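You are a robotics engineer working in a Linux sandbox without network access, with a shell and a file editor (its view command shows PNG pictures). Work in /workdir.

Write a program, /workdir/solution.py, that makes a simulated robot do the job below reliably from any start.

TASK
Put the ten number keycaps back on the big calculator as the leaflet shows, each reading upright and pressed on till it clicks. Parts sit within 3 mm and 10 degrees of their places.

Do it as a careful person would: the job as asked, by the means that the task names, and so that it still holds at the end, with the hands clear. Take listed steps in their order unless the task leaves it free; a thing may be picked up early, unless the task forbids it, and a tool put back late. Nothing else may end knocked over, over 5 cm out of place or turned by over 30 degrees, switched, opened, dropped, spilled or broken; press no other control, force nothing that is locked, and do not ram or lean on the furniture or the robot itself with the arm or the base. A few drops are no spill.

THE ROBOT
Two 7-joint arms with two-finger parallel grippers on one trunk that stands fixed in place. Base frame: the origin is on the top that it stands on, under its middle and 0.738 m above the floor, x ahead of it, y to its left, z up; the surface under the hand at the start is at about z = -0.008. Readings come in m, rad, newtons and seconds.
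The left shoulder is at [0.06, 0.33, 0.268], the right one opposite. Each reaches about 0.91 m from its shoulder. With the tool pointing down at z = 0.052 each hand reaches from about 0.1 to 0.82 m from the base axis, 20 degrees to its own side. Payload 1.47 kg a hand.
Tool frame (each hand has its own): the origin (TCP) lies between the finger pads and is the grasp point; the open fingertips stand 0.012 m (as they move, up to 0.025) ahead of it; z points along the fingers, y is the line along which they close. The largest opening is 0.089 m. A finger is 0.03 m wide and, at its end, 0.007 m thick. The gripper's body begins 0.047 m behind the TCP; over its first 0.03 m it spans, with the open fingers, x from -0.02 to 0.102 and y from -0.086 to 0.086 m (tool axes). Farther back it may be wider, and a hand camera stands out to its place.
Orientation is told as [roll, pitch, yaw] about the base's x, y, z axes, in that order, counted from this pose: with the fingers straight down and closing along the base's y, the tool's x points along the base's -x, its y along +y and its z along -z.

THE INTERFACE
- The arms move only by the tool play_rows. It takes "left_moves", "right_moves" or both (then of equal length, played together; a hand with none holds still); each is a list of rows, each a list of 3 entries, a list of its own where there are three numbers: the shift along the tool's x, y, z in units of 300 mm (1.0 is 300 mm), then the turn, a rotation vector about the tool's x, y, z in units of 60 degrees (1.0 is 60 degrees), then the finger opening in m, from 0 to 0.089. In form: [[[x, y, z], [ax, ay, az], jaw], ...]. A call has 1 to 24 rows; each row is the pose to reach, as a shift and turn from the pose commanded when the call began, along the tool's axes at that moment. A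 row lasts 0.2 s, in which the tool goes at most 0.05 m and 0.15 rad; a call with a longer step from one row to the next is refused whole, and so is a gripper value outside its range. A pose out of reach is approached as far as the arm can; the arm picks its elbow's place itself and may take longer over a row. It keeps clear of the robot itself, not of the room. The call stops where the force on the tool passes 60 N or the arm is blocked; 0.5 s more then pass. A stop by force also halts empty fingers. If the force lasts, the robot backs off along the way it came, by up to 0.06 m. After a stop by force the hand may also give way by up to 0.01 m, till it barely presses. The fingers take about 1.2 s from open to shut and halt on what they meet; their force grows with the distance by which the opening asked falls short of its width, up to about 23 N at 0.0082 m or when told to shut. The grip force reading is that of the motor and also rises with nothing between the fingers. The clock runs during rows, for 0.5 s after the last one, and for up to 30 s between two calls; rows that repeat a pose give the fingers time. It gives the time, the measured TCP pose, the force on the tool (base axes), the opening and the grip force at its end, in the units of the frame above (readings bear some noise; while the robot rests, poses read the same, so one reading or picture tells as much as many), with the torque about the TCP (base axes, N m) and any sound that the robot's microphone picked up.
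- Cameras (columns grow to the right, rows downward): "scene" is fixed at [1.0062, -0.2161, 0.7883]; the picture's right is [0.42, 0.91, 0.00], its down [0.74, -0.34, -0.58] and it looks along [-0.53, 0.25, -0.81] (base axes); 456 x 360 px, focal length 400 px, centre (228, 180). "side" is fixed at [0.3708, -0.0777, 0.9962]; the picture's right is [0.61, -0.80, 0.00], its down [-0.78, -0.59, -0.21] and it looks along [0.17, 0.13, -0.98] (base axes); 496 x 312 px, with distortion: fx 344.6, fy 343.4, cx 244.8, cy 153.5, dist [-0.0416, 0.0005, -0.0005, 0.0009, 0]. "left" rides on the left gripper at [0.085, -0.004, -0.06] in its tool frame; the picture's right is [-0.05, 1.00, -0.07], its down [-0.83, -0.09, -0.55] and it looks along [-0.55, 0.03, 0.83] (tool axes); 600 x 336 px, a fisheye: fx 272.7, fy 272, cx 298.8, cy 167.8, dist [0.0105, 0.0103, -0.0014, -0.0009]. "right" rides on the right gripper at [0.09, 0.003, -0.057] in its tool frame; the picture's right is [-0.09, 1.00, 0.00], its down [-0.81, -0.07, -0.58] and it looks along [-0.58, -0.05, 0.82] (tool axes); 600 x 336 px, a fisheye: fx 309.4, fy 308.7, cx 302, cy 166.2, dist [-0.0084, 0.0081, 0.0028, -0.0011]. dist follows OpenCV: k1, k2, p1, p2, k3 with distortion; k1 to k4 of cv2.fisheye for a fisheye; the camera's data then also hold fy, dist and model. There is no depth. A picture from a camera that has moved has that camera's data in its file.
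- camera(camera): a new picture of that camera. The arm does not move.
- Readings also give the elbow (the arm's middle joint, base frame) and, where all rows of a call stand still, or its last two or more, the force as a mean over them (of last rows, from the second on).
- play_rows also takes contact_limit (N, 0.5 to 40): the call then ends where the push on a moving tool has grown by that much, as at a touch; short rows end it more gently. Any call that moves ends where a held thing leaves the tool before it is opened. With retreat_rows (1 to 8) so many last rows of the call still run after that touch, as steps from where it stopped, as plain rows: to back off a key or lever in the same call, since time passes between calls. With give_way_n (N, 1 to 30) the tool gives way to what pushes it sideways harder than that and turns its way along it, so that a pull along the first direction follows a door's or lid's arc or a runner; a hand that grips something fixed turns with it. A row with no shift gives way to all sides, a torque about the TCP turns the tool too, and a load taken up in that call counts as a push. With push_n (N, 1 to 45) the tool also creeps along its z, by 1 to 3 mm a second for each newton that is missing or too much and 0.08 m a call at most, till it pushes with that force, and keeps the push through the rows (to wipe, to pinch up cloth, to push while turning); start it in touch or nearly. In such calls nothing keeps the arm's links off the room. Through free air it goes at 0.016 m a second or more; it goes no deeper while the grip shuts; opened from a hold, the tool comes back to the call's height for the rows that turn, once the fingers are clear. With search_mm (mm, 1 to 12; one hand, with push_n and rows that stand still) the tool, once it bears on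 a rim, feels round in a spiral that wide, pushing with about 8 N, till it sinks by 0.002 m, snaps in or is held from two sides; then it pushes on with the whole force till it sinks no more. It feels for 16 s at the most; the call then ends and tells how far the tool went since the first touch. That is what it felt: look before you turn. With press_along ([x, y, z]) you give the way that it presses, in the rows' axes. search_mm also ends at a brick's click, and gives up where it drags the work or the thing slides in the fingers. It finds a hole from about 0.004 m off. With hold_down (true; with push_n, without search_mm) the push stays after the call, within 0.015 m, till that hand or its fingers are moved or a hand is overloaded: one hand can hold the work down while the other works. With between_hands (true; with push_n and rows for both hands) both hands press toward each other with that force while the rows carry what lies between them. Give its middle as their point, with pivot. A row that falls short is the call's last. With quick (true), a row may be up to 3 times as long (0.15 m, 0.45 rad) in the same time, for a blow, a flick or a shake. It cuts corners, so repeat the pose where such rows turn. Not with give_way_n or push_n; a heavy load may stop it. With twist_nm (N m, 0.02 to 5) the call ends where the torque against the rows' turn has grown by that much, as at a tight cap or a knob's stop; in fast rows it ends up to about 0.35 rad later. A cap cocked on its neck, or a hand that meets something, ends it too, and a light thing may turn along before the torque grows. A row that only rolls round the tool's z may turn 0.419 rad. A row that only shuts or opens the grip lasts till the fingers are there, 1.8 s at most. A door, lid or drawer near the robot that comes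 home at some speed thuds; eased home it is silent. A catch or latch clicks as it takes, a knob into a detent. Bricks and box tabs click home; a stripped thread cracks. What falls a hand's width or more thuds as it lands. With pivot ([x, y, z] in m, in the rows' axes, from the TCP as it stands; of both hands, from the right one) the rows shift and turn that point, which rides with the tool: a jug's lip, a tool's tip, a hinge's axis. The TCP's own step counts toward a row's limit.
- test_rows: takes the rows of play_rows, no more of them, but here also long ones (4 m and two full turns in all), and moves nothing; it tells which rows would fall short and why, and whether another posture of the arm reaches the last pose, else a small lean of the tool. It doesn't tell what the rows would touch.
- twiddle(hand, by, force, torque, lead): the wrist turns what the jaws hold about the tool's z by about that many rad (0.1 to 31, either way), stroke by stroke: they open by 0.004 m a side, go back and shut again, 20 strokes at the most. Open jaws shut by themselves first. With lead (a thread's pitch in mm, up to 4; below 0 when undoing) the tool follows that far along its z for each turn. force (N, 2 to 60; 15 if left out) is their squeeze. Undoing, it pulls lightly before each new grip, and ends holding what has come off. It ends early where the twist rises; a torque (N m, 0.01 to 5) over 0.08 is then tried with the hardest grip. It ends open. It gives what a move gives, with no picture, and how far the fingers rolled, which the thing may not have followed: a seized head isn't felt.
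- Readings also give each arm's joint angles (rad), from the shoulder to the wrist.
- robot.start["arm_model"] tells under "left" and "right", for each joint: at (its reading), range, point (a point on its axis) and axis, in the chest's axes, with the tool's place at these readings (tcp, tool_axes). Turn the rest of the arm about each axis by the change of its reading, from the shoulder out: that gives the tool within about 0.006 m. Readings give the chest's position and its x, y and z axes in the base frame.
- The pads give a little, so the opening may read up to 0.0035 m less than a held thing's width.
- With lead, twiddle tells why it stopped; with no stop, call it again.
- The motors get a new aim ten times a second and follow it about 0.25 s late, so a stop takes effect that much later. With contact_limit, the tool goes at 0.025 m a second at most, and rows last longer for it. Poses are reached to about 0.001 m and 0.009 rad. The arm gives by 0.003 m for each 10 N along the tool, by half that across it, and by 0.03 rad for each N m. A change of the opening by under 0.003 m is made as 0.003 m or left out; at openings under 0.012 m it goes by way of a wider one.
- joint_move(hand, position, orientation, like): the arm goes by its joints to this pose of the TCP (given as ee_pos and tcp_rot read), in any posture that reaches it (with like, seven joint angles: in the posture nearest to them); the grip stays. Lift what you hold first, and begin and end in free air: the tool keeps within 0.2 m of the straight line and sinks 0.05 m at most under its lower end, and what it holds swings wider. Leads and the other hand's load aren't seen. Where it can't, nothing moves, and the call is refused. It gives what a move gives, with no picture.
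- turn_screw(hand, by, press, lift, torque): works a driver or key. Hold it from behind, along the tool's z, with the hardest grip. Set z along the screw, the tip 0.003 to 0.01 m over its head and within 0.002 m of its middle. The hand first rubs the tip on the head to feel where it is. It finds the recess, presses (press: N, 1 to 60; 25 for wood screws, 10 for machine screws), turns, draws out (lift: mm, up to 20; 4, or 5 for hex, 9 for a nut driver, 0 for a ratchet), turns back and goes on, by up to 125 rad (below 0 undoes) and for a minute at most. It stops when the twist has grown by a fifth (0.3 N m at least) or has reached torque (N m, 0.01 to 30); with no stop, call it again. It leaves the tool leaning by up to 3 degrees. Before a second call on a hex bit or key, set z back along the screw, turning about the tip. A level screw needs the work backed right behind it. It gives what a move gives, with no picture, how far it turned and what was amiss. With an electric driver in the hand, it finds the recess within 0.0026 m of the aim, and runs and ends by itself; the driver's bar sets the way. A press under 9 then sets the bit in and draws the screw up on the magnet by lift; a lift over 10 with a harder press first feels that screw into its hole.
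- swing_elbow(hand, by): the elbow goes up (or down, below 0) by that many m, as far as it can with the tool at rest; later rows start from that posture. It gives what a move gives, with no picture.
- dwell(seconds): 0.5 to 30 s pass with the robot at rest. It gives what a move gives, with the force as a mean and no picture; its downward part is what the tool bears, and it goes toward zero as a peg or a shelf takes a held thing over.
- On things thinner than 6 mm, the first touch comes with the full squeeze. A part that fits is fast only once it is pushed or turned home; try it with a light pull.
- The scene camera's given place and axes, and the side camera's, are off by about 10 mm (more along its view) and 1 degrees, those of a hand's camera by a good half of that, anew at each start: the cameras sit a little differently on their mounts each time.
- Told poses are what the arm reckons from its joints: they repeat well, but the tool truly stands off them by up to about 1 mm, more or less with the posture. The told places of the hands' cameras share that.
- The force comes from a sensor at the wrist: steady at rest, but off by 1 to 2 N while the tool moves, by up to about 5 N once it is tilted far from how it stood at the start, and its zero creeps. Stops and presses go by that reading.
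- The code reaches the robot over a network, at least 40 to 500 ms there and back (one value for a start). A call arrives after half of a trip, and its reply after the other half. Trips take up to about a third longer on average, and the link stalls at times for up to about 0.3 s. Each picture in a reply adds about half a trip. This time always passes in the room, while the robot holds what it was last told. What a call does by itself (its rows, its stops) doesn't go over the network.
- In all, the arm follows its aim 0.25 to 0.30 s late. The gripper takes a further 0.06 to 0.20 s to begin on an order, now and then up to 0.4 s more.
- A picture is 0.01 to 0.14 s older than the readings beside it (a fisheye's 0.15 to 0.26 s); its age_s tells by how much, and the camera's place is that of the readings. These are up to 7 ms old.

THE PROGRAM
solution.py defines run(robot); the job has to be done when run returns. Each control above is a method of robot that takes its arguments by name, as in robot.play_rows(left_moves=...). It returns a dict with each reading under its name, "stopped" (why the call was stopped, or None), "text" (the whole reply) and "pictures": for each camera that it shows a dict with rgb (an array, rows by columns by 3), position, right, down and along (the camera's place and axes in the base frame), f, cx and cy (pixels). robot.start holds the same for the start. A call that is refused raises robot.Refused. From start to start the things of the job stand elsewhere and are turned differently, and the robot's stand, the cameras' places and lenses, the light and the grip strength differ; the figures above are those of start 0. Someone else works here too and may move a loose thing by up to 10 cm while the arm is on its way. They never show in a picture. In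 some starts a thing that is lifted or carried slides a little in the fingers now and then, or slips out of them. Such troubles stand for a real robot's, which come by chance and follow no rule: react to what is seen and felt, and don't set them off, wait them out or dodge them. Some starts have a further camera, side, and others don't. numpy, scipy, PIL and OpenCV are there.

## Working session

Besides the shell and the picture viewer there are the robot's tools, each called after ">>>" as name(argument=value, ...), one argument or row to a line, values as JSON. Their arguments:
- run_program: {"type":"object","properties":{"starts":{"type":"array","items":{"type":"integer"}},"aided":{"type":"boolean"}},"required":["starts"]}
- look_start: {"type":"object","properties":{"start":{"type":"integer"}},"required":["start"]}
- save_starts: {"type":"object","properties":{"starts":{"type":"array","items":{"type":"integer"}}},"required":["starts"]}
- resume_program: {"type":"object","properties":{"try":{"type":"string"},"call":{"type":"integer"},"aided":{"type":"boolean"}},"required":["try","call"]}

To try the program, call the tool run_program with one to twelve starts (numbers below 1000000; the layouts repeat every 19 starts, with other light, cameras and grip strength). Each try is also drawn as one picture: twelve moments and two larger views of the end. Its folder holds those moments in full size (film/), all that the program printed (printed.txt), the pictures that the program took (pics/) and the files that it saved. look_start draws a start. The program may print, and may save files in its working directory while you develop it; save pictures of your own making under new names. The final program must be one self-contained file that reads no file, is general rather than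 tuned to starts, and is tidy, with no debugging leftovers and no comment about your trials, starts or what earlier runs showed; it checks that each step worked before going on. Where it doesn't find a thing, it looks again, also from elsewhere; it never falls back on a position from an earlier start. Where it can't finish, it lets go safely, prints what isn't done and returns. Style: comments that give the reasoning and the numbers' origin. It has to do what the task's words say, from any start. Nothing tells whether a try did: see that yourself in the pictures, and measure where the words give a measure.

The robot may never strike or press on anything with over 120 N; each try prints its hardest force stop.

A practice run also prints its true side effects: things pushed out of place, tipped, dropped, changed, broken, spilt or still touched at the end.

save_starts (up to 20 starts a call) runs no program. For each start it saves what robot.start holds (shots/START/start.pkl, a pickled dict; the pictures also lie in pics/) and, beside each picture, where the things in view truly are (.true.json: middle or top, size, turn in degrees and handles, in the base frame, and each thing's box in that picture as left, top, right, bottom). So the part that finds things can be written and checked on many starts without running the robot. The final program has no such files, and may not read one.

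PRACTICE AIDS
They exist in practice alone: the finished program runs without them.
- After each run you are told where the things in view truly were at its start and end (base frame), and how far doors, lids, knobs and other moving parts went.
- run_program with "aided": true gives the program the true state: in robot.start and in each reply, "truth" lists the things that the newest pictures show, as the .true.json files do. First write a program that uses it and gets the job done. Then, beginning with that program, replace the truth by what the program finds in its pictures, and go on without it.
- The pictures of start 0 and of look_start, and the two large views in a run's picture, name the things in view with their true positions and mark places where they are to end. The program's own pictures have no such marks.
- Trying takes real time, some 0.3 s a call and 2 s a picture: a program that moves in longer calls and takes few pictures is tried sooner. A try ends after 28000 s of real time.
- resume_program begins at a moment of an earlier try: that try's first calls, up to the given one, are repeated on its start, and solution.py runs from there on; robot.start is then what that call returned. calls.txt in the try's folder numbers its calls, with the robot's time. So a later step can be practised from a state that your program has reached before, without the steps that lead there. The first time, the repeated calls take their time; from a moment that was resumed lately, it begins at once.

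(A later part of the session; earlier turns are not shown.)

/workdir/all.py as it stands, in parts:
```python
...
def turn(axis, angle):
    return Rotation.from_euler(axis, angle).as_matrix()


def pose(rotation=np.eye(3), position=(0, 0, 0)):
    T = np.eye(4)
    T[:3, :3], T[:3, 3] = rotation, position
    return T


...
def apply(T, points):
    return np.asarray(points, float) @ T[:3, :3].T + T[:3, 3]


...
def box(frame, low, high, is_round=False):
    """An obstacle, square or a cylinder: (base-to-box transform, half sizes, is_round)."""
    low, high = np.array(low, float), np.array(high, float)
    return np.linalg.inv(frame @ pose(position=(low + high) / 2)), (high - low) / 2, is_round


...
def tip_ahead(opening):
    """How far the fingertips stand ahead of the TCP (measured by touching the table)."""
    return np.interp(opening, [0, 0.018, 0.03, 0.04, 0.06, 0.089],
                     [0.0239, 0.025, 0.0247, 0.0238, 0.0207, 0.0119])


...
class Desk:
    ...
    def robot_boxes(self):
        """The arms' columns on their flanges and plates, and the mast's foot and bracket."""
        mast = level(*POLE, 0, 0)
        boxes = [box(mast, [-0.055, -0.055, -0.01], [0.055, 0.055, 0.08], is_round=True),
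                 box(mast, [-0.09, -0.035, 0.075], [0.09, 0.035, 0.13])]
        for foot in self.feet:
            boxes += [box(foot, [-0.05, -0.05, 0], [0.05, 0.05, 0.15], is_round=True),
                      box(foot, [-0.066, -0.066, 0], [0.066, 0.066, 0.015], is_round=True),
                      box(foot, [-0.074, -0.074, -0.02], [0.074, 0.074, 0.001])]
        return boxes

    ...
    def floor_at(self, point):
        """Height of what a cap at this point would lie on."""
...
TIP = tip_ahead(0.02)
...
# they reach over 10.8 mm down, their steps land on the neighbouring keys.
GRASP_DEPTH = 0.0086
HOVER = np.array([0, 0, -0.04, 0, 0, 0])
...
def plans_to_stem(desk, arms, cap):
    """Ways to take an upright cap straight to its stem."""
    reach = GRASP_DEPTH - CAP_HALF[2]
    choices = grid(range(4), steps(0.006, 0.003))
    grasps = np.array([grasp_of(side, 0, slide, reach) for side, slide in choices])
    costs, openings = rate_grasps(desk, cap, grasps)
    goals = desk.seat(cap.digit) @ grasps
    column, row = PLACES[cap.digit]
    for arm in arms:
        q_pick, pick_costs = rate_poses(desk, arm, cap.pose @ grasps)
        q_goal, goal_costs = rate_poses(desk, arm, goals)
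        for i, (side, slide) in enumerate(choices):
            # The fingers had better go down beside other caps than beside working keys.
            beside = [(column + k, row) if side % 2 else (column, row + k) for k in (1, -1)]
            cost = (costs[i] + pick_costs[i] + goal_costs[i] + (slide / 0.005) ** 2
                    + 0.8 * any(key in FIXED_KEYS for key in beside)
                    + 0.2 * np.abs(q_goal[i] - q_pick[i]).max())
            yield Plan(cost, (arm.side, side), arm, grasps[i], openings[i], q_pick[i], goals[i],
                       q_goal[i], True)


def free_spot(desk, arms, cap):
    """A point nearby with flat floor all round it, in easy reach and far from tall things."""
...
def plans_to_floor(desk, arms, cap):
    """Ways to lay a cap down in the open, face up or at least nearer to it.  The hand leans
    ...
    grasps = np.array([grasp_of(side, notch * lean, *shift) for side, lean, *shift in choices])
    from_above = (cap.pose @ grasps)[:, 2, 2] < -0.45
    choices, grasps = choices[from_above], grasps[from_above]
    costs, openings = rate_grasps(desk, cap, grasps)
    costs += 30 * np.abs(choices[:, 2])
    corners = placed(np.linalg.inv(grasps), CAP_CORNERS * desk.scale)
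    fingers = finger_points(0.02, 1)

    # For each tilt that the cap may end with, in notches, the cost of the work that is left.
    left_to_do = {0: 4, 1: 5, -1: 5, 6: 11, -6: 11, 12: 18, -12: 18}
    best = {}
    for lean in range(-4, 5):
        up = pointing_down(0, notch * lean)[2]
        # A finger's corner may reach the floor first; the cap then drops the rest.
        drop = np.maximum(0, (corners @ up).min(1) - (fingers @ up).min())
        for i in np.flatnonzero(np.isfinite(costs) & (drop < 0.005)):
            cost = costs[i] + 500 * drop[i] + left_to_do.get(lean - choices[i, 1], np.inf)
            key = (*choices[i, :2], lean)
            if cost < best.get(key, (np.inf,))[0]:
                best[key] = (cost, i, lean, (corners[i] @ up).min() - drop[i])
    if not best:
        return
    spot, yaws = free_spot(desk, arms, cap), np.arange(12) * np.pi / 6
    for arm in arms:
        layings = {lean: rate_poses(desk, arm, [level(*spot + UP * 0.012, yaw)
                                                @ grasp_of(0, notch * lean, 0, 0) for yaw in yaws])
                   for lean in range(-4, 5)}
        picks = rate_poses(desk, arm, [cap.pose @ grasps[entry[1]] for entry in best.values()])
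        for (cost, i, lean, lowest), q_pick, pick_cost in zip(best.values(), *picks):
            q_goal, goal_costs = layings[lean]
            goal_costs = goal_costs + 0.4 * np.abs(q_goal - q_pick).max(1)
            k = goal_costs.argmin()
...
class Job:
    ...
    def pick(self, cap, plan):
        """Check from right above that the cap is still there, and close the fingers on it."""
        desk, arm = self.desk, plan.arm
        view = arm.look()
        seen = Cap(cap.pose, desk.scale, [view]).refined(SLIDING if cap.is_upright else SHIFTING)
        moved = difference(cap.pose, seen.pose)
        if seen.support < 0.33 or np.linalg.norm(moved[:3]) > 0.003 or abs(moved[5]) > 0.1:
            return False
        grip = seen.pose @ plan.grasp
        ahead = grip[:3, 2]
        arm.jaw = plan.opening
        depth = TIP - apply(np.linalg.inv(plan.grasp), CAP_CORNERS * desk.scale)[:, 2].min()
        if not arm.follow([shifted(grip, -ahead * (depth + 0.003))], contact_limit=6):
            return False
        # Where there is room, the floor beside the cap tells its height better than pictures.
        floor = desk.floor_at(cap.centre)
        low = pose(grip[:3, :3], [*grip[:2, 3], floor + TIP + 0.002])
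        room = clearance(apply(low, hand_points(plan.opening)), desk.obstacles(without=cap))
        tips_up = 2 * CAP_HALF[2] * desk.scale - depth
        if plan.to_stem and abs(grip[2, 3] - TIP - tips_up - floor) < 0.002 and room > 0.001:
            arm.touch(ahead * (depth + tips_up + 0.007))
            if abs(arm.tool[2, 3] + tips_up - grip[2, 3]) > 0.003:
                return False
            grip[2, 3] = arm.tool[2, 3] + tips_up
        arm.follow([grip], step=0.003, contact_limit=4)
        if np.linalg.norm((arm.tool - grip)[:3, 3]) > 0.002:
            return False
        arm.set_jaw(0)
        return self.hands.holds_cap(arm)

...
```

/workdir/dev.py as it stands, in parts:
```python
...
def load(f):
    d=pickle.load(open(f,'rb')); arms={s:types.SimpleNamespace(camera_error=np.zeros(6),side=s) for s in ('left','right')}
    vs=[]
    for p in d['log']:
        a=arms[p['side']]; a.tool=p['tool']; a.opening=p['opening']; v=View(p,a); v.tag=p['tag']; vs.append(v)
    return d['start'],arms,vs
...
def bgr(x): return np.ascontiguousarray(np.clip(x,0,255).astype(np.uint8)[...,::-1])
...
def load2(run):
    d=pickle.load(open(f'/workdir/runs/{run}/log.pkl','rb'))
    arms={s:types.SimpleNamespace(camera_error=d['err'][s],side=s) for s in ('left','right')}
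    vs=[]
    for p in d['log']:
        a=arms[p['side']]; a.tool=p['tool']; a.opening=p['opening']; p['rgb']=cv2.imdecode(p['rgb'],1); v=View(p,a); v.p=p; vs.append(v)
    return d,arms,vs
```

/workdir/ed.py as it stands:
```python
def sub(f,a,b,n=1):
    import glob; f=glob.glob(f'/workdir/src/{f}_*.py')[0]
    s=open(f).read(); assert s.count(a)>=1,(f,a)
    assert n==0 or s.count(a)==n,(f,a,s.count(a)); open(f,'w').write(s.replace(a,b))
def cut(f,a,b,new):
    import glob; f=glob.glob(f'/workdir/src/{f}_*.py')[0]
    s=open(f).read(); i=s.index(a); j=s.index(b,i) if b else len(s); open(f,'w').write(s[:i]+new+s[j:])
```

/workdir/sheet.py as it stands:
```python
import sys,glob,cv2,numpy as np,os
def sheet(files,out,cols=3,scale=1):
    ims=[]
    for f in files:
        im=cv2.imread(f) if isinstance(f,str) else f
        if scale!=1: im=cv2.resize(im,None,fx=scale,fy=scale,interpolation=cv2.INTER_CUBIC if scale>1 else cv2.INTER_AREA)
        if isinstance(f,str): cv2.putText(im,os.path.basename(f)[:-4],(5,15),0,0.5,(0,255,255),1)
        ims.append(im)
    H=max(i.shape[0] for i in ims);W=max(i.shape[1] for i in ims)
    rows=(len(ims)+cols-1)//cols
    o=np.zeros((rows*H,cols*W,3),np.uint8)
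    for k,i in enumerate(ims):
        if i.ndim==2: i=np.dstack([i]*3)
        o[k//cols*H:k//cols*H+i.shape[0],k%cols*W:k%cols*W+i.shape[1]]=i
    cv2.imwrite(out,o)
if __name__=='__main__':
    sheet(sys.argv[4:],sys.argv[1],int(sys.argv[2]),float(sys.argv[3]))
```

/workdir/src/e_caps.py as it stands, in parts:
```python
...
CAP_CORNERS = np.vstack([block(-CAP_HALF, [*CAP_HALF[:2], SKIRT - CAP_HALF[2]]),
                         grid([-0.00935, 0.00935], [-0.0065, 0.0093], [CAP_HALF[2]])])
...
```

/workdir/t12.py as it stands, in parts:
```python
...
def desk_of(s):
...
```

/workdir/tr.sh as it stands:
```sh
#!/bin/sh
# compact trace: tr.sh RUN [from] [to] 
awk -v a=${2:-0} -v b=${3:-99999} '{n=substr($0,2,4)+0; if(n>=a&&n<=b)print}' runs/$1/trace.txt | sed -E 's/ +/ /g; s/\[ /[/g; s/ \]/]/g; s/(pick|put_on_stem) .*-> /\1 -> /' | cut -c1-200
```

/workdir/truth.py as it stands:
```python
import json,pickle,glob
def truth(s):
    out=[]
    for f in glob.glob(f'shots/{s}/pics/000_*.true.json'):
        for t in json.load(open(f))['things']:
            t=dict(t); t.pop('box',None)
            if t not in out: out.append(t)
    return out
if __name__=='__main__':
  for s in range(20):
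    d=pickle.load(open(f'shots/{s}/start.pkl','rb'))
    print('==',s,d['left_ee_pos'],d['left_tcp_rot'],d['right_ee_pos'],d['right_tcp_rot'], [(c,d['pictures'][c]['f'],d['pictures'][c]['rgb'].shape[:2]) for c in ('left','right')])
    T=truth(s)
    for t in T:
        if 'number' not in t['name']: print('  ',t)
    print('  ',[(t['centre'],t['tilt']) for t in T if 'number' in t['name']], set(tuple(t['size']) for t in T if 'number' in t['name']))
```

```bash
cd /workdir; ./tr.sh 017_start15 | awk '/fit 5/,/fit 4/' | grep -E "choose_plan|put_on|pick|inspect|fit |HEARD|touch|find_any" | sed -E 's/q7.*//' | cut -c1-170 | head -70; ./tr.sh 017_start15 0 200 | grep -E "inspect|find_any" | head -12
```

```text
[338 491s v 55] fit 5 -> True 
[338 491s v 55] choose_plan -> Plan(18.7 left [0, 12] stem=False open34 in-tool[4. 0. 25.] goal[229. 104. 33.] lean0 
[347 509s v 56] pick -> True 
[350 515s v 56] touch left [-0. -0. -0.008] -> True T[228.1 104.4 33.9]y-60.1 F[-0.3 0.1 0.7] w19.5
[376 550s v 61] find_any_pose -> Cap(None 0.00 sup0.75 at[230.4 100.9 8.2] tilt179 yaw-60) 
[376 550s v 61] inspect [0.23 0.101 0.013] -> Cap(None 0.00 sup0.75 at[230.4 100.9 8.2] tilt179 yaw-60) 
[376 550s v 61] choose_plan -> Plan(18.3 left [1, 12] stem=False open34 in-tool[-0. -0. 25.] goal[231. 101. 33.] lean0 
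[384 565s v 62] pick -> True 
[387 570s v 62] touch left [-0. -0. -0.008] -> True T[230.9 101. 33.8]y-150.1 F[-0.4 0.1 0.6] w20.5
[413 604s v 67] find_any_pose -> Cap(None 0.00 sup0.75 at[230.4 100.7 8.6] tilt179 yaw-60) 
[413 604s v 67] inspect [0.23 0.101 0.013] -> Cap(None 0.00 sup0.75 at[230.4 100.7 8.6] tilt179 yaw-60) 
[413 604s v 67] choose_plan -> Plan(19.1 right [3, 12] stem=False open34 in-tool[-0. 0. 25.] goal[231. 101. 33.] lean0 
[422 624s v 68] pick -> True 
[425 630s v 68] touch right [-0. -0. -0.008] -> True T[230.3 101.4 34.3]y30.0 F[0.1 -0.1 1.3] w20.5
[451 665s v 73] find_any_pose -> Cap(None 0.00 sup0.68 at[230.1 101.3 8.3] tilt180 yaw-60) 
[451 665s v 73] inspect [0.229 0.101 0.013] -> Cap(None 0.00 sup0.68 at[230.1 101.3 8.3] tilt180 yaw-60) 
[451 665s v 73] choose_plan -> Plan(18.3 left [3, 12] stem=False open34 in-tool[-0. 0. 25.] goal[230. 102. 33.] lean0 
[460 686s v 74] pick -> True 
[463 692s v 74] touch left [-0. -0. -0.008] -> True T[230.8 101.3 33.3]y30.3 F[-0.4 0.1 0.3] w20.5
[489 728s v 79] find_any_pose -> Cap(None 0.00 sup0.74 at[231. 101.5 8.6] tilt179 yaw-60) 
[489 728s v 79] inspect [0.23 0.102 0.013] -> Cap(None 0.00 sup0.74 at[231. 101.5 8.6] tilt179 yaw-60) 
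[489 728s v 79] choose_plan -> Plan(19.1 right [2, 12] stem=False open34 in-tool[-0. -0. 25.] goal[231. 102. 33.] lean0 
[498 748s v 80] pick -> True 
[501 754s v 80] touch right [-0. -0. -0.008] -> True T[231.8 101.9 34.3]y119.9 F[0.4 0.5 1.1] w19.5
[527 789s v 85] find_any_pose -> Cap(None 0.00 sup0.66 at[231.9 101. 8.5] tilt179 yaw-60) 
[527 789s v 85] inspect [0.232 0.1 0.013] -> Cap(None 0.00 sup0.66 at[231.9 101. 8.5] tilt179 yaw-60) 
[527 789s v 85] choose_plan -> Plan(18.4 left [1, -11] stem=False open34 in-tool[0. -0. 27.4] goal[238. 105. 35.] lean15 
[536 809s v 86] pick -> True 
[539 814s v 86] touch left [-0. -0. -0.008] -> True T[238.6 104.6 36.5]y-149.9 F[-1. 0.4 0.8] w20.8
[565 848s v 91] find_any_pose -> Cap(None 0.00 sup0.75 at[232.7 101.3 8.6] tilt179 yaw-60) 
[565 848s v 91] inspect [0.232 0.101 0.013] -> Cap(None 0.00 sup0.75 at[232.7 101.3 8.6] tilt179 yaw-60) 
[565 848s v 91] choose_plan -> Plan(19.1 right [0, 12] stem=False open34 in-tool[-0. 0. 25.] goal[233. 102. 33.] lean0 
[574 870s v 92] pick -> True 
[577 875s v 92] touch right [-0. -0. -0.008] -> True T[233.4 101.5 33.8]y-59.9 F[0.2 0.3 0.7] w19.5
[603 911s v 97] find_any_pose -> Cap(None 0.00 sup0.65 at[233.3 101.2 8.5] tilt179 yaw-60) 
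[603 911s v 97] inspect [0.233 0.101 0.013] -> Cap(None 0.00 sup0.65 at[233.3 101.2 8.5] tilt179 yaw-60) 
[603 911s v 97] choose_plan -> Plan(18.4 left [3, 11] stem=False open34 in-tool[-0. 0. 27.4] goal[240. 105. 35.] lean-15 
[612 932s v 98] pick -> True 
[615 938s v 98] touch left [-0. -0. -0.008] -> True T[239.9 104.6 35.2]y29.6 F[-1.2 0.3 0.8] w20.5
[641 976s v103] find_any_pose -> Cap(None 0.00 sup0.74 at[233.1 101.3 8.7] tilt179 yaw-60) 
[641 976s v103] inspect [0.233 0.101 0.013] -> Cap(None 0.00 sup0.74 at[233.1 101.3 8.7] tilt179 yaw-60) 
[641 976s v103] choose_plan -> Plan(19.2 right [2, -11] stem=False open34 in-tool[0. -0. 27.4] goal[237. 95. 35.] lean15 
[650 996s v104] pick -> True 
[653 1001s v104] touch right [-0. -0. -0.008] -> True T[237.7 95.2 36.2]y119.9 F[0.2 0.3 1.5] w19.5
[679 1035s v109] find_any_pose -> Cap(None 0.00 sup0.68 at[234.3 100.8 8.5] tilt179 yaw-60) 
[679 1035s v109] inspect [0.234 0.1 0.013] -> Cap(None 0.00 sup0.68 at[234.3 100.8 8.5] tilt179 yaw-60) 
[679 1035s v109] choose_plan -> Plan(18.4 left [3, -11] stem=False open34 in-tool[0. 0. 27.4] goal[229. 97. 35.] lean15 
[688 1057s v110] pick -> True 
[691 1062s v110] touch left [-0. -0. -0.008] -> True T[229.1 97.2 35.8]y30.0 F[-1.2 0.3 0.7] w20.5
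[717 1098s v115] find_any_pose -> Cap(None 0.00 sup0.76 at[234.8 100.9 8.6] tilt179 yaw-60) 
[717 1098s v115] inspect [0.235 0.101 0.013] -> Cap(None 0.00 sup0.76 at[234.8 100.9 8.6] tilt179 yaw-60) 
[717 1098s v115] choose_plan -> Plan(19.2 right [1, 12] stem=False open34 in-tool[-0. -0. 25.] goal[235. 101. 33.] lean0 
[726 1118s v116] pick -> True 
[729 1123s v116] touch right [-0. -0. -0.008] -> True T[234.8 101.8 34.2]y-149.7 F[0. 0. 1.] w20.5
[755 1159s v121] find_any_pose -> Cap(None 0.00 sup0.68 at[234.8 101.8 8.4] tilt179 yaw-59) 
[755 1159s v121] inspect [0.234 0.102 0.013] -> Cap(None 0.00 sup0.68 at[234.8 101.8 8.4] tilt179 yaw-59) 
[755 1159s v121] choose_plan -> Plan(19.4 right [3, -11] stem=False open34 in-tool[0. 0. 27.4] goal[229. 99. 35.] lean15 
[763 1174s v122] pick -> True 
[766 1179s v122] touch right [-0. -0. -0.008] -> True T[228.9 98.8 35.7]y30.0 F[0.1 0.5 1.4] w20.5
[769 1184s v122] fit 4 -> False 
[85 131s v 19] inspect [0.194 0.255 0.013] -> Cap(0 0.95 sup0.68 at[194.2 254.4 8.6] tilt0 yaw-30) 
[95 145s v 21] inspect [0.216 0.181 0.013] -> Cap(6 0.95 sup0.71 at[216.4 181.6 8.6] tilt0 yaw-84) 
[105 157s v 23] inspect [0.342 0.105 0.013] -> Cap(1 0.98 sup0.68 at[342.5 104.3 8.7] tilt0 yaw50) 
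[115 170s v 25] inspect [0.183 0.123 0.013] -> Cap(9 0.95 sup0.73 at[183.7 123. 8.4] tilt0 yaw74) 
[136 201s v 29] find_any_pose -> Cap(None 0.00 sup0.67 at[218.1 16.8 5.] tilt179 yaw-82) 
[136 201s v 29] inspect [0.217 0.018 0.009] -> Cap(None 0.00 sup0.67 at[218.1 16.8 5.] tilt179 yaw-82) 
[149 220s v 32] inspect [0.269 -0.263 0.013] -> Cap(7 0.97 sup0.71 at[270.5 -262.8 8.5] tilt0 yaw-159) 
[159 231s v 34] inspect [0.346 -0.284 0.013] -> Cap(8 0.97 sup0.68 at[345.8 -284.2 9.3] tilt0 yaw161) 
[169 242s v 36] inspect [0.325 -0.362 0.013] -> Cap(3 0.97 sup0.72 at[325.8 -362. 9.3] tilt0 yaw-161) 
[179 253s v 38] inspect [0.283 -0.33 0.013] -> Cap(2 0.96 sup0.75 at[283.7 -331.9 8.] tilt0 yaw28) 
[189 264s v 40] inspect [0.328 -0.235 0.013] -> Cap(5 0.96 sup0.70 at[327.7 -234.7 9.1] tilt0 yaw-73) 
```

```bash
cd /workdir && cat > moves.py <<'E'
# when did the big things move (aided runs)
import pickle,sys,numpy as np
for run in sys.argv[1:]:
    d=pickle.load(open(f'runs/{run}/log.pkl','rb')); last={}
    for i,p in enumerate(d['log']):
        for t in p['truth'] or []:
            if 'number' in t['name']: continue
            c=np.r_[t['centre'][:2],t['yaw']/1000]
            if t['name'] in last and np.abs(c-last[t['name']][0]).max()>0.0015: print(run,t['name'],'calls',last[t['name']][1],p['call'],((c-last[t['name']][0])*1000).round())
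            last[t['name']]=(c,p['call'])
E
python3 moves.py 017_start{0,7,8,9,12,15}; ./tr.sh 017_start7 0 110 | grep -v "transfer -> True\|look" | head -30
```

```text
017_start7 big desk calculator calls 15 19 [-68.  31.  -6.]
[6 15s v 1] find_keypad ([0.311 -0.025 -0.005],[0.326 -0.002 -0.005],[0.324 -0.044 -0.005],[0.33 -0.031 -0.005]) -> view 
[9 18s v 2] find_leaflet -> T[503. -121.4 -5.]y-81.3 
[33 50s v 8] calibrate -> (T[317.4 -25.6 -8.2]y-87.6,1.0002,0.3120) 
[36 54s v 9] find_keypad ([0.324 -0.033 -0.005]) -> view 
[61 84s v 15] calibrate -> (T[251.5 0.1 -7.3]y-93.7,1.0420,0.9536) 
[63 88s v 15] go_over 5 (left) -> left 
[64 90s v 15] set_jaw left 0 -> None T[251.9 0.3 91.4]y176.3 F[0.1 0. -0.2] w0.0
[66 94s v 15] touch left [-0. -0. -0.013] -> True T[251.6 -0.3 47.2]y176.3 F[0. 0.2 0.5] w0.0
[66 94s v 15] touch_place left 5 0.0275 -> 0.0019 
[68 97s v 15] set_jaw left 0.0340 -> None T[251.2 0.7 91.4]y176.3 F[0.2 0.1 -0.1] w34.0
[68 97s v 15] feel_height left -> True 
[68 97s v 15] calibrate -> (T[251.3 0.1 -5.4]y-93.8,1.0386,0.9048) 
[70 99s v 16] track_keypad view -> True T[251.8 -0.1 -5.4]y-93.7 share 0.99
[70 99s v 16] calibrate_camera left (view,view,view) -> 1.0386 
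[94 134s v 22] calibrate -> (T[250.6 0.7 -6.6]y-93.5,1.0439,0.9596) 
[96 138s v 22] go_over 5 (right) -> right 
[97 140s v 22] set_jaw right 0 -> None T[250.4 0.7 91.7]y86.7 F[0. -0.1 -0.5] w0.0
[99 145s v 22] touch right [-0. -0. -0.013] -> True T[250.9 1.1 46.9]y86.7 F[0. 0.4 -0.2] w0.0
[99 145s v 22] touch_place right 5 0.0275 -> 0.0009 
[101 148s v 22] set_jaw right 0.0340 -> None T[250.1 -0.4 91.8]y86.4 F[-0.5 0.6 -0.8] w34.0
[101 148s v 22] feel_height right -> True 
[101 148s v 22] calibrate -> (T[250.6 0.5 -5.7]y-93.7,1.0418,0.9619) 
[103 150s v 23] track_keypad view -> True T[250.8 0.3 -5.7]y-93.6 share 0.99
[103 150s v 23] calibrate_camera right (view,view,view,view) -> 1.0418 
[103 150s v 23] find_leaflet -> None 
[103 150s v 23] map_desk -> (view,view,view,view) 
```

```bash
cd /workdir && cat t12.py; for r in 8 12 9; do ./tr.sh 017_start$r | grep -E "REFUSED|REACH|transfer -> False|stem=False|inspect.*None" | sed 's/joint_move it found no way there; nothing moved//' | cut -c1-170; echo; done
```

```text
from dev import *
from truth import truth
def desk_of(s):
    st=pickle.load(open(f'shots/{s}/start.pkl','rb')); tr=truth(s)
    link=Link(types.SimpleNamespace(start=st)); arms=[Arm(link,k) for k in ('left','right')]; D=Desk(arms)
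    D.keypad,D.scale=true_keypad(tr); D.table=D.keypad[2,3]
    for t in tr:
        T=level(*t['centre'][:2],D.table,np.radians(t['yaw']))
        if 'leaflet' in t['name']: D.leaflet=T@pose(position=(0,-.097,0))
        if 'tray' in t['name']: D.trays.append((T,np.array(t['size'][:2])/2,TRAY_FLOOR*t['size'][0],TRAY_RIM*t['size'][0]))
        if 'number' in t['name']:
            c=Cap.__new__(Cap); c.pose=level(*t['centre'],np.radians(t['yaw']))@pose(turn('x',np.pi*(t['tilt']>170))); c.digit=5; c.tilt=t['tilt']; D.caps.append(c)
    return D,arms
if __name__=='__main__':
  for s in map(int,sys.argv[1:]):
    D,arms=desk_of(s); out=[]
    for c in D.caps:
        t=time.time(); p=choose_plan(D,arms,c,Counter())
        if p is None or p.cost>3: print(s,c.centre,c.tilt,p and f"{p.cost:.1f} {p.kind[0]} {[int(k) for k in p.kind[1:]]} {p.to_stem} open{p.opening:.3f} {np.linalg.inv(p.grasp)[:3,3]} goal{p.goal[:3,3]} lean{np.degrees(np.arcsin(p.goal[2,0])):.0f}",round(time.time()-t,1))
[189 296s v 39] REACH right hand o row 3 (row 3: the arm would meet the robot's body; short by 0.011 m and 0.0 rad)
[189 298s v 39] transfer -> False right T[-52.8 -299.4 72.6]y-60.0[2.6 -0.7 -0.1 3. 0.2 1.4 -2.8]
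[190 299s v 39] REFUSED  right [-0.062 -0.315 0.2] [2.02 -0.92 0.67 2.7 0.36 1.84 2.82]
[191 300s v 39] REFUSED  right [-0.062 -0.315 0.28] [2. -0.92 0.55 2.49 0.26 2.05 2.81]
[194 309s v 39] REACH right hand o row 5 (row 5: the arm would meet the robot's body; short by 0.01 m and 0.0 rad)
[194 311s v 39] transfer -> False right T[-62.4 -315.4 72.6]y-30.0[2.2 -0.8 0.6 2.7 0.3 1.8 2.9]
[194 311s v 39] REFUSED  right [-0.063 -0.317 0.13] [2.02 -0.83 0.82 2.84 0.48 1.61 2.84]
[194 311s v 39] REFUSED  right [-0.063 -0.317 0.2] [2.02 -0.93 0.67 2.7 0.36 1.84 2.82]
[195 313s v 39] REFUSED  right [-0.063 -0.317 0.28] [2. -0.93 0.56 2.49 0.26 2.06 2.81]
[198 315s v 39] REACH right hand o row 5 (row 5: the arm would meet the robot's body; short by 0.01 m and 0.0 rad)
[198 317s v 39] transfer -> False right T[-62.8 -317.2 102.5]y-30.0[2.3 -0.8 0.5 2.7 0.3 1.7 3.]
[199 324s v 39] REFUSED  left [-0.118 -0.296 0.28] [2.26 0.6 -0.21 1.28 -0.76 1.34 1.77]
[199 324s v 39] REFUSED  left [-0.118 -0.296 0.38] [2.26 0.62 -0.21 1. -0.73 1.54 1.58]
[199 324s v 39] transfer -> False left T[-118.3 -295.6 174.8]y-30.0[-1.1 -0.3 -0. 1.9 -0. 1.5 -1.7]
[199 324s v 39] REFUSED  right [-0.041 -0.292 0.28] [2.13 -0.98 -0.05 2.64 0.27 1.98 -2.56]
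[201 329s v 39] REACH right hand o row 4 (row 4: the arm would meet the robot's body; short by 0.035 m and 0.0 rad)
[201 331s v 39] transfer -> False right T[-40.8 -291.6 142.5]y-90.0[2.4 -1. -0.2 2.7 0.2 1.9 -2.4]
[204 342s v 39] REACH left hand ou row 6 (row 6: the arm would meet the robot's body; short by 0.033 m and 0.0 rad)
[204 345s v 39] transfer -> False left T[-61.6 -292.1 73.9]y-60.0[1.7 0.5 0.1 1.9 -1. 0.6 1.6]
[205 346s v 39] REFUSED  left [-0.063 -0.293 0.13] [2.08 0.47 -0.27 1.88 -0.66 0.49 1.36]
[206 347s v 39] REFUSED  left [-0.063 -0.293 0.2] [2.06 0.35 -0.22 1.84 -0.59 0.63 1.24]
[221 372s v 42] REFUSED  right [-0.096 -0.402 0.158] [-2.56 -0.87 0.01 2.9 -0.11 1.34 -0.43]
[222 373s v 42] REFUSED  right [-0.096 -0.402 0.2] [-2.56 -0.91 0.01 2.8 -0.1 1.48 -0.44]
[227 383s v 43] inspect [-0.028 -0.325 0.011] -> None 
[227 383s v 43] REFUSED  right [0.153 0.092 0.321] [1.3 -0.56 0. 2.51 0.25 0.64 -0.42]
[367 628s v 62] choose_plan -> Plan(6.1 right [3, 0] stem=False open34 in-tool[-8. 0. 23.] goal[332. -171. 33.] lean0 q7 2.1>1.6) 
[491 834s v 75] REFUSED  left [0.165 -0.249 0.13] [1.39 0.49 -0. 1.66 -0. 0.99 2.33]
[491 834s v 75] REFUSED  left [0.165 -0.249 0.2] [1.39 0.42 -0. 1.56 -0. 1.16 2.33]
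[491 834s v 75] REFUSED  left [0.165 -0.249 0.28] [1.39 0.4 -0. 1.37 -0. 1.37 2.33]
[491 834s v 75] REFUSED  left [0.165 -0.249 0.38] [1.39 0.49 -0. 0.93 -0. 1.71 2.33]
[491 834s v 75] transfer -> False left T[164.9 -249.4 69.1]y53.6[-1.1 -0.3 -0. 1.9 -0. 1.5 -1.7]
[491 834s v 75] choose_plan -> Plan(13.4 right [0, 3] stem=False open34 in-tool[-12. 0. 22.9] goal[275. -235. 35.] lean45 q7 -2.7>-2.8) 

[210 369s v 41] choose_plan -> Plan(13.5 right [0, -2] stem=False open27 in-tool[0. 0. 27.4] goal[203. -132. 36.] lean-15 q7 -0.4>-0.4) 
[265 464s v 48] choose_plan -> Plan(7.2 right [1, -1] stem=False open34 in-tool[4. -0. 23.] goal[205. -53. 30.] lean-15 q7 1.0>1.1) 
[406 714s v 64] choose_plan -> Plan(5.9 right [2, -1] stem=False open34 in-tool[4. -0. 23.] goal[222. -114. 30.] lean-15 q7 0.3>0.6) 
[462 813s v 71] choose_plan -> Plan(12.5 left [3, -1] stem=False open34 in-tool[4. 0. 23.] goal[224. -101. 30.] lean-15 q7 0.4>0.9) 
[464 821s v 71] REFUSED  left [0.085 -0.123 0.13] [1.43 0.24 0.03 2.01 0.13 1.13 0.43]
[466 826s v 71] REACH left hand ou row 1 (row 1: the arm would meet the other arm; short by 0.015 m and 0.0 rad)
[466 827s v 71] transfer -> False left T[85.2 -123.1 69.1]y-54.6[1.3 0.2 0.1 1.9 0.1 1.3 0.5]

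[140 198s v 29] inspect [0.12 -0.104 0.006] -> None 
[186 262s v 38] inspect [-0.041 -0.328 0.002] -> None 
[196 279s v 40] REFUSED  left [-0.114 -0.069 0.315] [2.16 0.29 -0.02 1.44 -0.27 1.93 2.63]
[196 279s v 40] REFUSED  left [-0.114 -0.069 0.315] [2.16 0.29 -0.02 1.44 -0.27 1.93 2.63]
[196 279s v 40] REFUSED  left [-0.114 -0.069 0.315] [2.16 0.29 -0.02 1.44 -0.27 1.93 2.63]
[197 282s v 40] REFUSED  left [-0.114 -0.069 0.38] [2.17 0.33 -0.03 1.19 -0.29 2.13 2.58]
[197 282s v 40] transfer -> False left T[-114.2 -68.9 315.]y30.0[-1.1 -0.5 -0.1 2.1 0.4 1.9 -2.1]
[265 404s v 49] choose_plan -> Plan(8.1 right [3, -1] stem=False open34 in-tool[4. 0. 23.] goal[224. -124. 24.] lean-15 q7 1.1>0.6) 
[399 610s v 65] choose_plan -> Plan(8.6 right [2, -2] stem=False open34 in-tool[12. -0. 21.] goal[219. -119. 25.] lean-30 q7 0.0>-0.5) 
```

```bash
cd /workdir && ./tr.sh 017_start9 128 215 | grep -v "transfer -> True\|REFUSED" | sed -E 's/F\[.*//' | cut -c1-150; cat > show.py <<'E'
from dev import *
d,arms,vs=load2(sys.argv[1]); ims=[]
for k in map(int,sys.argv[2:]):
    im=bgr(vs[k-1].rgb); cv2.putText(im,str(k),(5,20),0,.7,(0,255,255),2); ims.append(im)
if len(ims)%2: ims.append(ims[0]*0)
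cv2.imwrite('v/a.png',np.vstack([np.hstack(ims[k:k+2]) for k in range(0,len(ims),2)]))
E
python3 show.py 017_start9 28 29 37 38
```

```text
[132 186s v 27] look left -> view T[452.6 213.8 85.5]y-150.1 
[132 186s v 27] inspect [0.445 0.221 0.006] -> Cap(1 0.97 sup0.70 at[444.9 220. 2.3] tilt0 yaw9) 
[136 192s v 28] look left -> view T[142.7 -78. 314.9]y-89.8 
[140 198s v 29] look left -> view T[166.5 -89.3 70.4]y-150.2 
[140 198s v 29] inspect [0.12 -0.104 0.006] -> None 
[145 203s v 30] look left -> view T[183. -12.8 70.3]y-150.2 
[145 203s v 30] find_face_up -> Cap(7 0.98 sup0.75 at[138.1 -27.6 1.1] tilt0 yaw-110) 
[150 210s v 31] look left -> view T[155.8 -36.8 83.5]y-60.0 
[150 210s v 31] inspect [0.137 -0.028 0.006] -> Cap(7 0.97 sup0.57 at[137.9 -27.6 1.2] tilt0 yaw-110) 
[155 217s v 32] look left -> view T[240.7 -77.8 70.7]y-60.1 
[155 217s v 32] find_face_up -> Cap(8 0.98 sup0.75 at[253.6 -123. 1.1] tilt0 yaw160) 
[160 224s v 33] look left -> view T[263.7 -119. 85.6]y-90.1 
[160 224s v 33] inspect [0.255 -0.123 0.006] -> Cap(8 0.96 sup0.64 at[253.9 -123. 2.4] tilt0 yaw161) 
[165 230s v 34] look left -> view T[221.4 -25. 70.2]y-59.8 
[165 230s v 34] find_face_up -> Cap(5 0.97 sup0.74 at[235.4 -71.6 1.1] tilt0 yaw117) 
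[170 235s v 35] look left -> view T[244.7 -67.7 84.9]y-90.0 
[170 235s v 35] inspect [0.235 -0.071 0.006] -> Cap(5 0.97 sup0.65 at[235.7 -71.4 1.5] tilt0 yaw117) 
[176 246s v 36] look right -> view T[142.1 -178.7 61.]y-179.9 
[176 246s v 36] find_face_up -> Cap(3 0.96 sup0.74 at[86.8 -191.3 1.1] tilt0 yaw72) 
[181 253s v 37] look right -> view T[99.6 -188. 84.6]y89.8 
[181 253s v 37] inspect [0.086 -0.192 0.006] -> Cap(3 0.97 sup0.73 at[86.9 -191.2 2.] tilt0 yaw72) 
[186 262s v 38] look right -> view T[-96.9 -341. 57.5]y-0.0 
[186 262s v 38] inspect [-0.041 -0.328 0.002] -> None 
[191 272s v 39] look right -> view T[329.8 40.7 305.4]y120.1 
[196 279s v 40] look left -> view T[251.8 508.4 314.8]y-59.8 
[197 282s v 40] transfer -> False left T[-114.2 -68.9 315.]y30.0[-1.1 -0.5 -0.1 2.1 0.4 1.9 -2.1]
[201 291s v 41] look right -> view T[-128.3 -75.9 305.5]y0.0 
[205 303s v 42] look right -> view T[191. -178.3 61.2]y150.2 
[205 303s v 42] find_face_up -> Cap(2 0.98 sup0.69 at[137.6 -163.1 1.1] tilt0 yaw-150) 
[210 309s v 43] look right -> view T[141.9 -150.6 84.4]y150.1 
[210 309s v 43] inspect [0.136 -0.162 0.006] -> Cap(2 0.96 sup0.70 at[137.4 -163.2 1.] tilt0 yaw-150) 
[210 309s v 43] take_stock -> None 
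[210 309s v 43] take_stock () -> None 
[210 309s v 43] sits_on_stem Cap(9 0.95 sup0.68 at[357.9 351.8 2.] tilt0 yaw27) 9 -> False 
[210 309s v 43] choose_plan -> Plan(3.5 left [3] stem=True open27 in-tool[6. 0. 23.] goal[276. 56. 41.] lean0 q7 2.0>0.3) 
```

View /workdir/v/a.png

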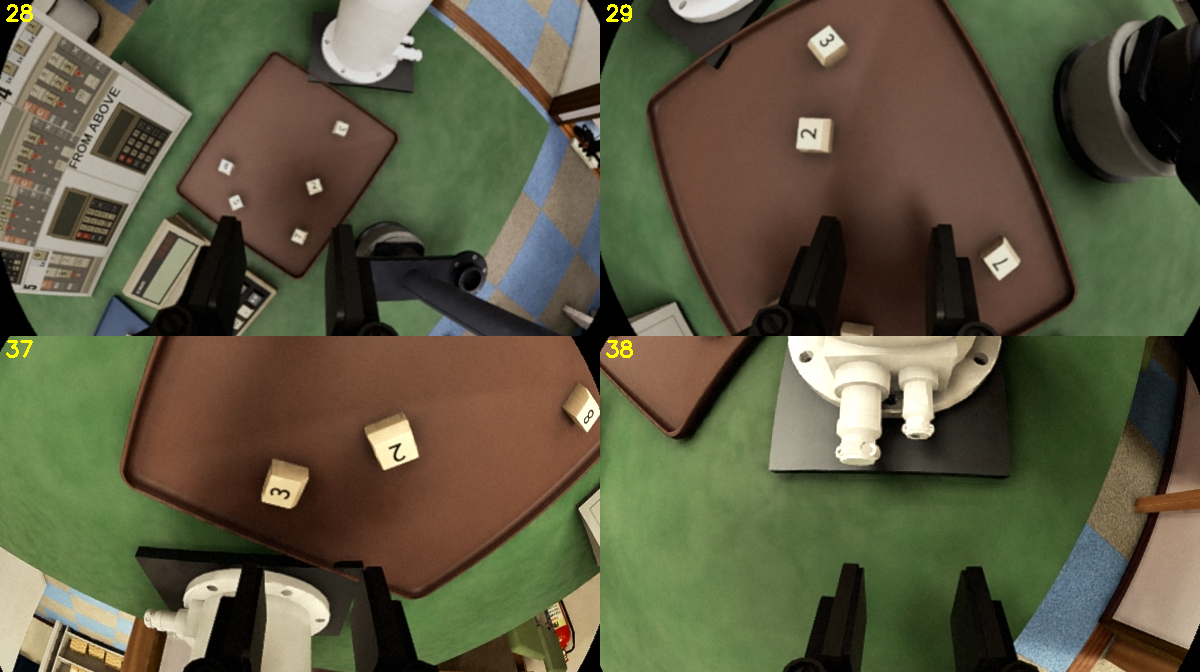

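```bash
cd /workdir && cat > ins.py <<'E'
import re,sys,glob,numpy as np
np.set_printoptions(precision=1,suppress=True,linewidth=200)
def st(l):
    m=re.findall(r'T\[([^\]]*)\]y(\S+) F\[([^\]]*)\]',l)[-1]; p=np.array(m[0].split(),float); y=np.radians(float(m[1])); F=np.array(m[2].split(),float)
    return p,y,F
def tool(v,y): return np.array([v[0]*np.cos(y)+v[1]*np.sin(y), v[0]*np.sin(y)-v[1]*np.cos(y), v[2]])
A={'left':[],'right':[]}
for f in sorted(sum([glob.glob(f'runs/{a}*/trace.txt') for a in sys.argv[1:]],[])):
    out=[];hi=[];mx=[];rest=None
    for l in open(f):
        if ' look ' in l: rest=st(l)[2]; m=0
        if re.search(r'touch (left|right) .* 6 ->',l):
            p,y,F=st(l); arm='left' if 'left' in l else 'right'; t=tool(F-rest,y); jam='True' in l
            A[arm].append(np.r_[t,jam]); out.append(f"{arm[0]}{t[0]:+.0f}{t[1]:+.0f}{'J' if jam else ''}")
        if 'touch_place' in l and '0.0342' in l and 'None' not in l: hi.append(float(l.split('->')[1])*1000)
        if re.search(r'\] +T\[',l): m=max(m,st(l)[2][2])
        if ' press ' in l: mx.append(round(m))
    print(f[5:-10],' '.join(out),'| loose',np.array(hi),'F',mx)
for k in A: a=np.array(A[k]); print(k,len(a),'mean',a.mean(0).round(2).tolist(),'sd',a.std(0))
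E
python3 ins.py 017; ./tr.sh 017_start9 | awk '/fit 7/,/fit 6/' | tail -32 | cut -c1-130
```

```text
[318 488s v 56] fit 7 -> True 
[318 488s v 56] take_stock () -> None 
[318 488s v 56] sits_on_stem Cap(6 0.95 sup0.69 at[407.6 325.7 1.9] tilt0 yaw22) 6 -> False 
[318 488s v 56] choose_plan -> Plan(0.7 left [2] stem=True open34 in-tool[0. -0. 23.] goal[259. 66. 41.] lean0 q7 0.4>-1.2) 
[321 493s v 56] transfer -> True left T[407.6 325.7 65.]y21.5[0.1 -0.1 -0. 2.7 -0. 0.5 0.4]
[323 494s v 57] look left -> view T[407.4 326. 65.]y21.4 F[-0.2 0.1 -0.2] w34.0 true in-tool [-0.7 0.7 64.] tilt0
[325 499s v 57] touch left [-0. -0. -0.02] -> True T[408.2 325.4 19.]y22.3 F[-0.6 0.2 0.9] w34.0
[327 502s v 57] set_jaw left 0 -> None T[407.5 325.3 23.8]y21.8 F[-0.3 0.4 0.] w19.2
[327 502s v 57] pick -> True 
[329 508s v 57] carry -> True T[258. 66.8 61.]y-122.6 F[-0.2 -0.1 -0.2] w19.2
[331 509s v 58] look left -> view T[258.2 66.9 61.1]y-122.5 F[-0.3 -0.2 -0.2] w19.2 true in-tool [-0.1 0.2 23.1] tilt0
[331 509s v 58] find_held -> T[1. 0.4 23.]y-0.0 
[331 509s v 58] track_keypad view -> True T[273.4 90.1 -8.9]y-122.4 share 0.86
[333 512s v 58] touch left [-0. -0. -0.009] 6 -> False T[258.3 65.8 44.6]y-122.5 F[0.7 1.3 1.4] w19.2
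[334 514s v 58] set_jaw left 0.0217 -> None T[258.3 65.7 43.8]y-122.5 F[-0.3 0. 0.] w21.6
[336 517s v 58] set_jaw left 0.0340 -> None T[257.4 65.9 83.7]y-122.5 F[-0.2 0.4 -0.2] w33.6
[336 517s v 58] let_go left 0.0217 -> None 
[336 517s v 58] put_on_stem -> True 
[338 518s v 59] look left -> view T[257.4 65.9 83.7]y-122.5 F[-0.2 0.4 -0.1] w33.6 true in-tool [-1.2 0.3 65.7] tilt0
[338 518s v 59] track_keypad view -> True T[273.6 90.2 -8.9]y-122.4 share 0.94
[338 518s v 59] sits_on_stem Cap(6 0.96 sup0.61 at[258.4 66.6 19.5] tilt1 yaw-119) 6 -> True 
[339 520s v 59] set_jaw left 0 -> None T[257.4 65.9 83.7]y-122.5 F[-0.2 0.5 -0.2] w0.0
[341 524s v 59] touch left [-0. -0. -0.013] -> True T[258.5 66.2 49.5]y-122.5 F[-0.5 -0.3 0.7] w0.0
[341 524s v 59] touch_place left 6 0.0342 -> 0.0012 
[342 524s v 59] T[258.5 66.2 49.5]y-122.5 F[-0.5 -0.3 0.7] w0.0
[343 525s v 59] HEARD snap
[343 525s v 59] T[258.6 65.9 49.2]y-122.6 F[-2.2 1.7 7.5] w0.0
[344 526s v 59] T[258.3 66. 48.1]y-122.6 F[-4.5 3.4 13.9] w0.0
[345 528s v 59] press left 6 -> True 
[345 528s v 59] fit 6 -> True Traceback (most recent call last):
  File "/workdir/ins.py", line 16, in <module>
    if re.search(r'\] +T\[',l): m=max(m,st(l)[2][2])
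                                        ~~^^^
  File "/workdir/ins.py", line 4, in st
    m=re.findall(r'T\[([^\]]*)\]y(\S+) F\[([^\]]*)\]',l)[-1]; p=np.array(m[0].split(),float); y=np.radians(float(m[1])); F=np.array(m[2].split(),float)
      ~~~~~~~~~~~~~~~~~~~~~~~~~~~~~~~~~~~~~~~~~~~~~~~~~~^^^^
IndexError: list index out of range
```

```bash
cd /workdir && sed -i "s/re.search(r'\\\\] +T\\\\\[',l)/re.match(r'\\\\[[^]]*\\\\] +T\\\\[',l)/" ins.py && grep -n "re.match" ins.py; python3 ins.py 017
```

```text
16:        if re.match(r'\[[^]]*\] +T\[',l): m=max(m,st(l)[2][2])
017_start0 l-2+0 l-0-0 l-0-0 l-1-2 l+1-0J l-1-0 l+0+1 l-2-0 l-2+1 l-1+0 | loose [1.  0.9 1.1 1.  1.  0.9 1.1 1.  1.  0.9] F [42, 38, 40, 34, 37, 42, 37, 36, 36, 40]
017_start12 l-2+1 r-1-0 l-2-0 l+0-0J l-4-1 l-0-0 r-1-1 l-3-2 l-1+0 l-3+1 | loose [1.2 1.1 1.5 1.2 1.2 1.4 1.1 1.2 1.1 1.2] F [13, 15, 19, 24, 19, 20, 17, 20, 14, 18]
017_start15 r-0+1 r-0-0 r-1+0 r-2+0 r-2-0 r-0+0 r-1+0 l-2+0 l-3+0 | loose [0.8 1.  0.9 0.7 1.  0.9 0.9 1.2 1.1] F [23, 24, 22, 42, 36, 25, 29, 22, 25]
017_start7 l-0+0 r-2-0 r-0-0 l-1+0 r-1+2 l-2+0 r-3+0 l-2-2 l-0+0J l-1-1 | loose [1.  0.8 0.9 0.9 1.2 1.  0.9 0.8 0.9 0.9] F [16, 17, 16, 17, 22, 18, 13, 18, 20, 13]
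017_start8 l-2-0 r-1-0 r-1-0 l-2+1 r-1-0 l-0-0 r-0-0J r+0-0J r+0-0 r+0+1 l-1-0 l-0+0J | loose [1.3 1.1 0.7 1.4 1.1 1.3 0.9 1.1 1.3 1.2] F [12, 11, 0, 14, 11, 6, 11, 11, 5, 5]
017_start9 l+0-0 r-3-0 l-1+0 l-2-0 l-2+0 l-2-0 r-1-1 l-3+0 l+0-0 l-2+0 | loose [1.3 1.  0.9 1.2 1.1 1.1 1.1 1.1 1.  0.7] F [5, 10, 5, 14, 14, 14, 12, 5, 14, 0]
left 39 mean [-1.23, -0.09, 1.73, 0.1] sd [1.  0.6 1.6 0.3]
right 22 mean [-0.96, -0.02, 1.26, 0.09] sd [1.  0.5 1.4 0.3]
```

```bash
cd /workdir && python3 - <<'E'
from ed import *
cut('h',"    # For each tilt that the cap may end with","    best = {}","""    # For each tilt at which the cap may be let go, in notches, the cost of the work then left.
    # It topples onto its bottom from up to 56 degrees, and onto a side from 34 either way.
    left_to_do = {0: 4, 1: 5, 2: 6.5, 3: 8.5, 5: 12, 6: 11, 7: 12, 8: 14, 12: 18}
    spot, yaws = free_spot(desk, arms, cap), np.arange(12) * np.pi / 6
    if np.linalg.norm((spot - cap.centre)[:2]) < 0.03 and not cap.is_upright:
        # It lies in the open already, so only turning it over is of any use.
        tilt = np.arccos(np.clip(cap.pose[2, 2], -1, 1)) / notch
        left_to_do = {end: cost for end, cost in left_to_do.items() if end < max(1, tilt - 2.5)}
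""")
sub('h',"""    spot, yaws = free_spot(desk, arms, cap), np.arange(12) * np.pi / 6
    for arm in arms:""","""    for arm in arms:""")
sub('h',"""            cost = costs[i] + 500 * drop[i] + left_to_do.get(lean - choices[i, 1], np.inf)
""","""            end = abs((lean - choices[i, 1] + 12) % 24 - 12)
            cost = costs[i] + 500 * drop[i] + left_to_do.get(end, np.inf)
""")
sub('h',"(drop < 0.005)","(drop < 0.008)")
sub('h',"GRASP_DEPTH = 0.0086","GRASP_DEPTH = 0.009")
sub('i',"""            if abs(arm.tool[2, 3] + tips_up - grip[2, 3]) > 0.003:
                return False
            grip[2, 3] = arm.tool[2, 3] + tips_up
""","""            height = arm.tool[2, 3] - tip_ahead(plan.opening) + tips_up + TIP
            if abs(height - grip[2, 3]) > 0.003:
                return False
            grip[2, 3] = height
""")
sub('f',"""                      box(foot, [-0.074, -0.074, -0.02], [0.074, 0.074, 0.001])]""","""                      box(foot, [-0.074, -0.074, -0.02], [0.074, 0.074, 0.001]),
                      box(foot, [-0.095, -0.04, 0], [0, 0.04, 0.06])]""")
sub('f',"The arms' columns on their flanges and plates, and the mast's foot and bracket.","The arms' columns with flange, plate and plugs, and the mast's foot and bracket.")
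E
cat > t14.py <<'E'
from t12 import *
D,arms=desk_of(15); c=D.caps[0]; fl=D.floor_at(np.array([.23,.1,0]))
def show(p): return p and f"{p.cost:.1f} {p.kind[0]} {[int(k) for k in p.kind[1:]]} {p.to_stem} open{p.opening:.3f} {np.linalg.inv(p.grasp)[:3,3]} goal{p.goal[:3,3]} picklean{np.degrees(np.arcsin((c.pose@p.grasp)[2,0])):.0f} lean{np.degrees(np.arcsin(p.goal[2,0])):.0f} low{(apply(p.goal@np.linalg.inv(p.grasp),CAP_CORNERS)[:,2].min()-fl)*1e3:.1f}"
for R in (turn('x',np.pi),turn('x',np.pi/2),turn('x',-np.pi/2),turn('y',np.pi/2),turn('y',np.pi/2+.17)):
    c.pose=pose(turn('z',-1)@R,(.23,.1,0)); c.pose[2,3]=fl-apply(c.pose,CAP_CORNERS)[:,2].min()
    ps=sorted(plans_to_floor(D,arms,c),key=lambda p:p.cost)
    for p in ps[:4]: print(show(p))
    print()
E
python3 t14.py
```

```text
15.4 left [1, -9] False open0.034 [-0.008 -0.     0.027] goal[0.22  0.082 0.032] picklean45 lean-30 low0.0
16.2 left [3, 10] False open0.034 [0.004 0.    0.027] goal[0.25  0.111 0.03 ] picklean-30 lean45 low1.0
16.3 left [1, -10] False open0.034 [-0.008 -0.     0.027] goal[0.22  0.082 0.033] picklean30 lean-30 low-0.0
16.4 right [1, -9] False open0.034 [-0.008 -0.     0.027] goal[0.22  0.082 0.032] picklean45 lean-30 low0.0

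10.1 left [3, -5] False open0.034 [-0.     0.     0.025] goal[0.241 0.106 0.035] picklean15 lean-30 low0.0
10.2 left [1, 5] False open0.034 [ 0.    -0.     0.025] goal[0.245 0.109 0.03 ] picklean-15 lean45 low0.0
10.4 left [1, 6] False open0.034 [ 0.    -0.     0.025] goal[0.239 0.115 0.031] picklean0 lean45 low0.0
10.6 right [1, 5] False open0.034 [ 0.    -0.     0.025] goal[0.247 0.1   0.03 ] picklean-15 lean45 low0.0

8.9 left [1, -4] False open0.034 [-0.004 -0.     0.025] goal[0.222 0.086 0.032] picklean30 lean-30 low-0.0
8.9 left [3, 4] False open0.034 [-0.     0.     0.027] goal[0.247 0.11  0.03 ] picklean-30 lean45 low0.0
9.0 left [1, -3] False open0.034 [-0.012 -0.     0.023] goal[0.212 0.1   0.031] picklean45 lean-15 low0.0
9.2 left [3, 4] False open0.034 [0.004 0.    0.025] goal[0.238 0.114 0.032] picklean-30 lean30 low-0.0

9.2 left [2, 5] False open0.034 [ 0.    -0.     0.025] goal[0.245 0.109 0.03 ] picklean-15 lean45 low-0.0
9.7 right [0, -3] False open0.034 [-0.012  0.     0.021] goal[0.213 0.1   0.03 ] picklean45 lean-15 low0.0
9.9 right [0, -4] False open0.034 [-0.004  0.     0.025] goal[0.222 0.086 0.032] picklean30 lean-30 low-0.0
10.0 left [0, -3] False open0.034 [-0.012  0.     0.021] goal[0.238 0.115 0.03 ] picklean45 lean-15 low0.0

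10.5 right [0, -4] False open0.034 [-0.004  0.     0.025] goal[0.222 0.086 0.032] picklean40 lean-30 low-0.0
10.8 left [2, 6] False open0.034 [0.    0.    0.023] goal[0.244 0.109 0.03 ] picklean-10 lean45 low-0.0
10.8 left [0, -4] False open0.034 [-0.004  0.     0.025] goal[0.238 0.114 0.032] picklean40 lean-30 low0.0
11.2 right [0, -4] False open0.034 [-0.012  0.     0.021] goal[0.213 0.1   0.031] picklean40 lean-15 low-0.0
```

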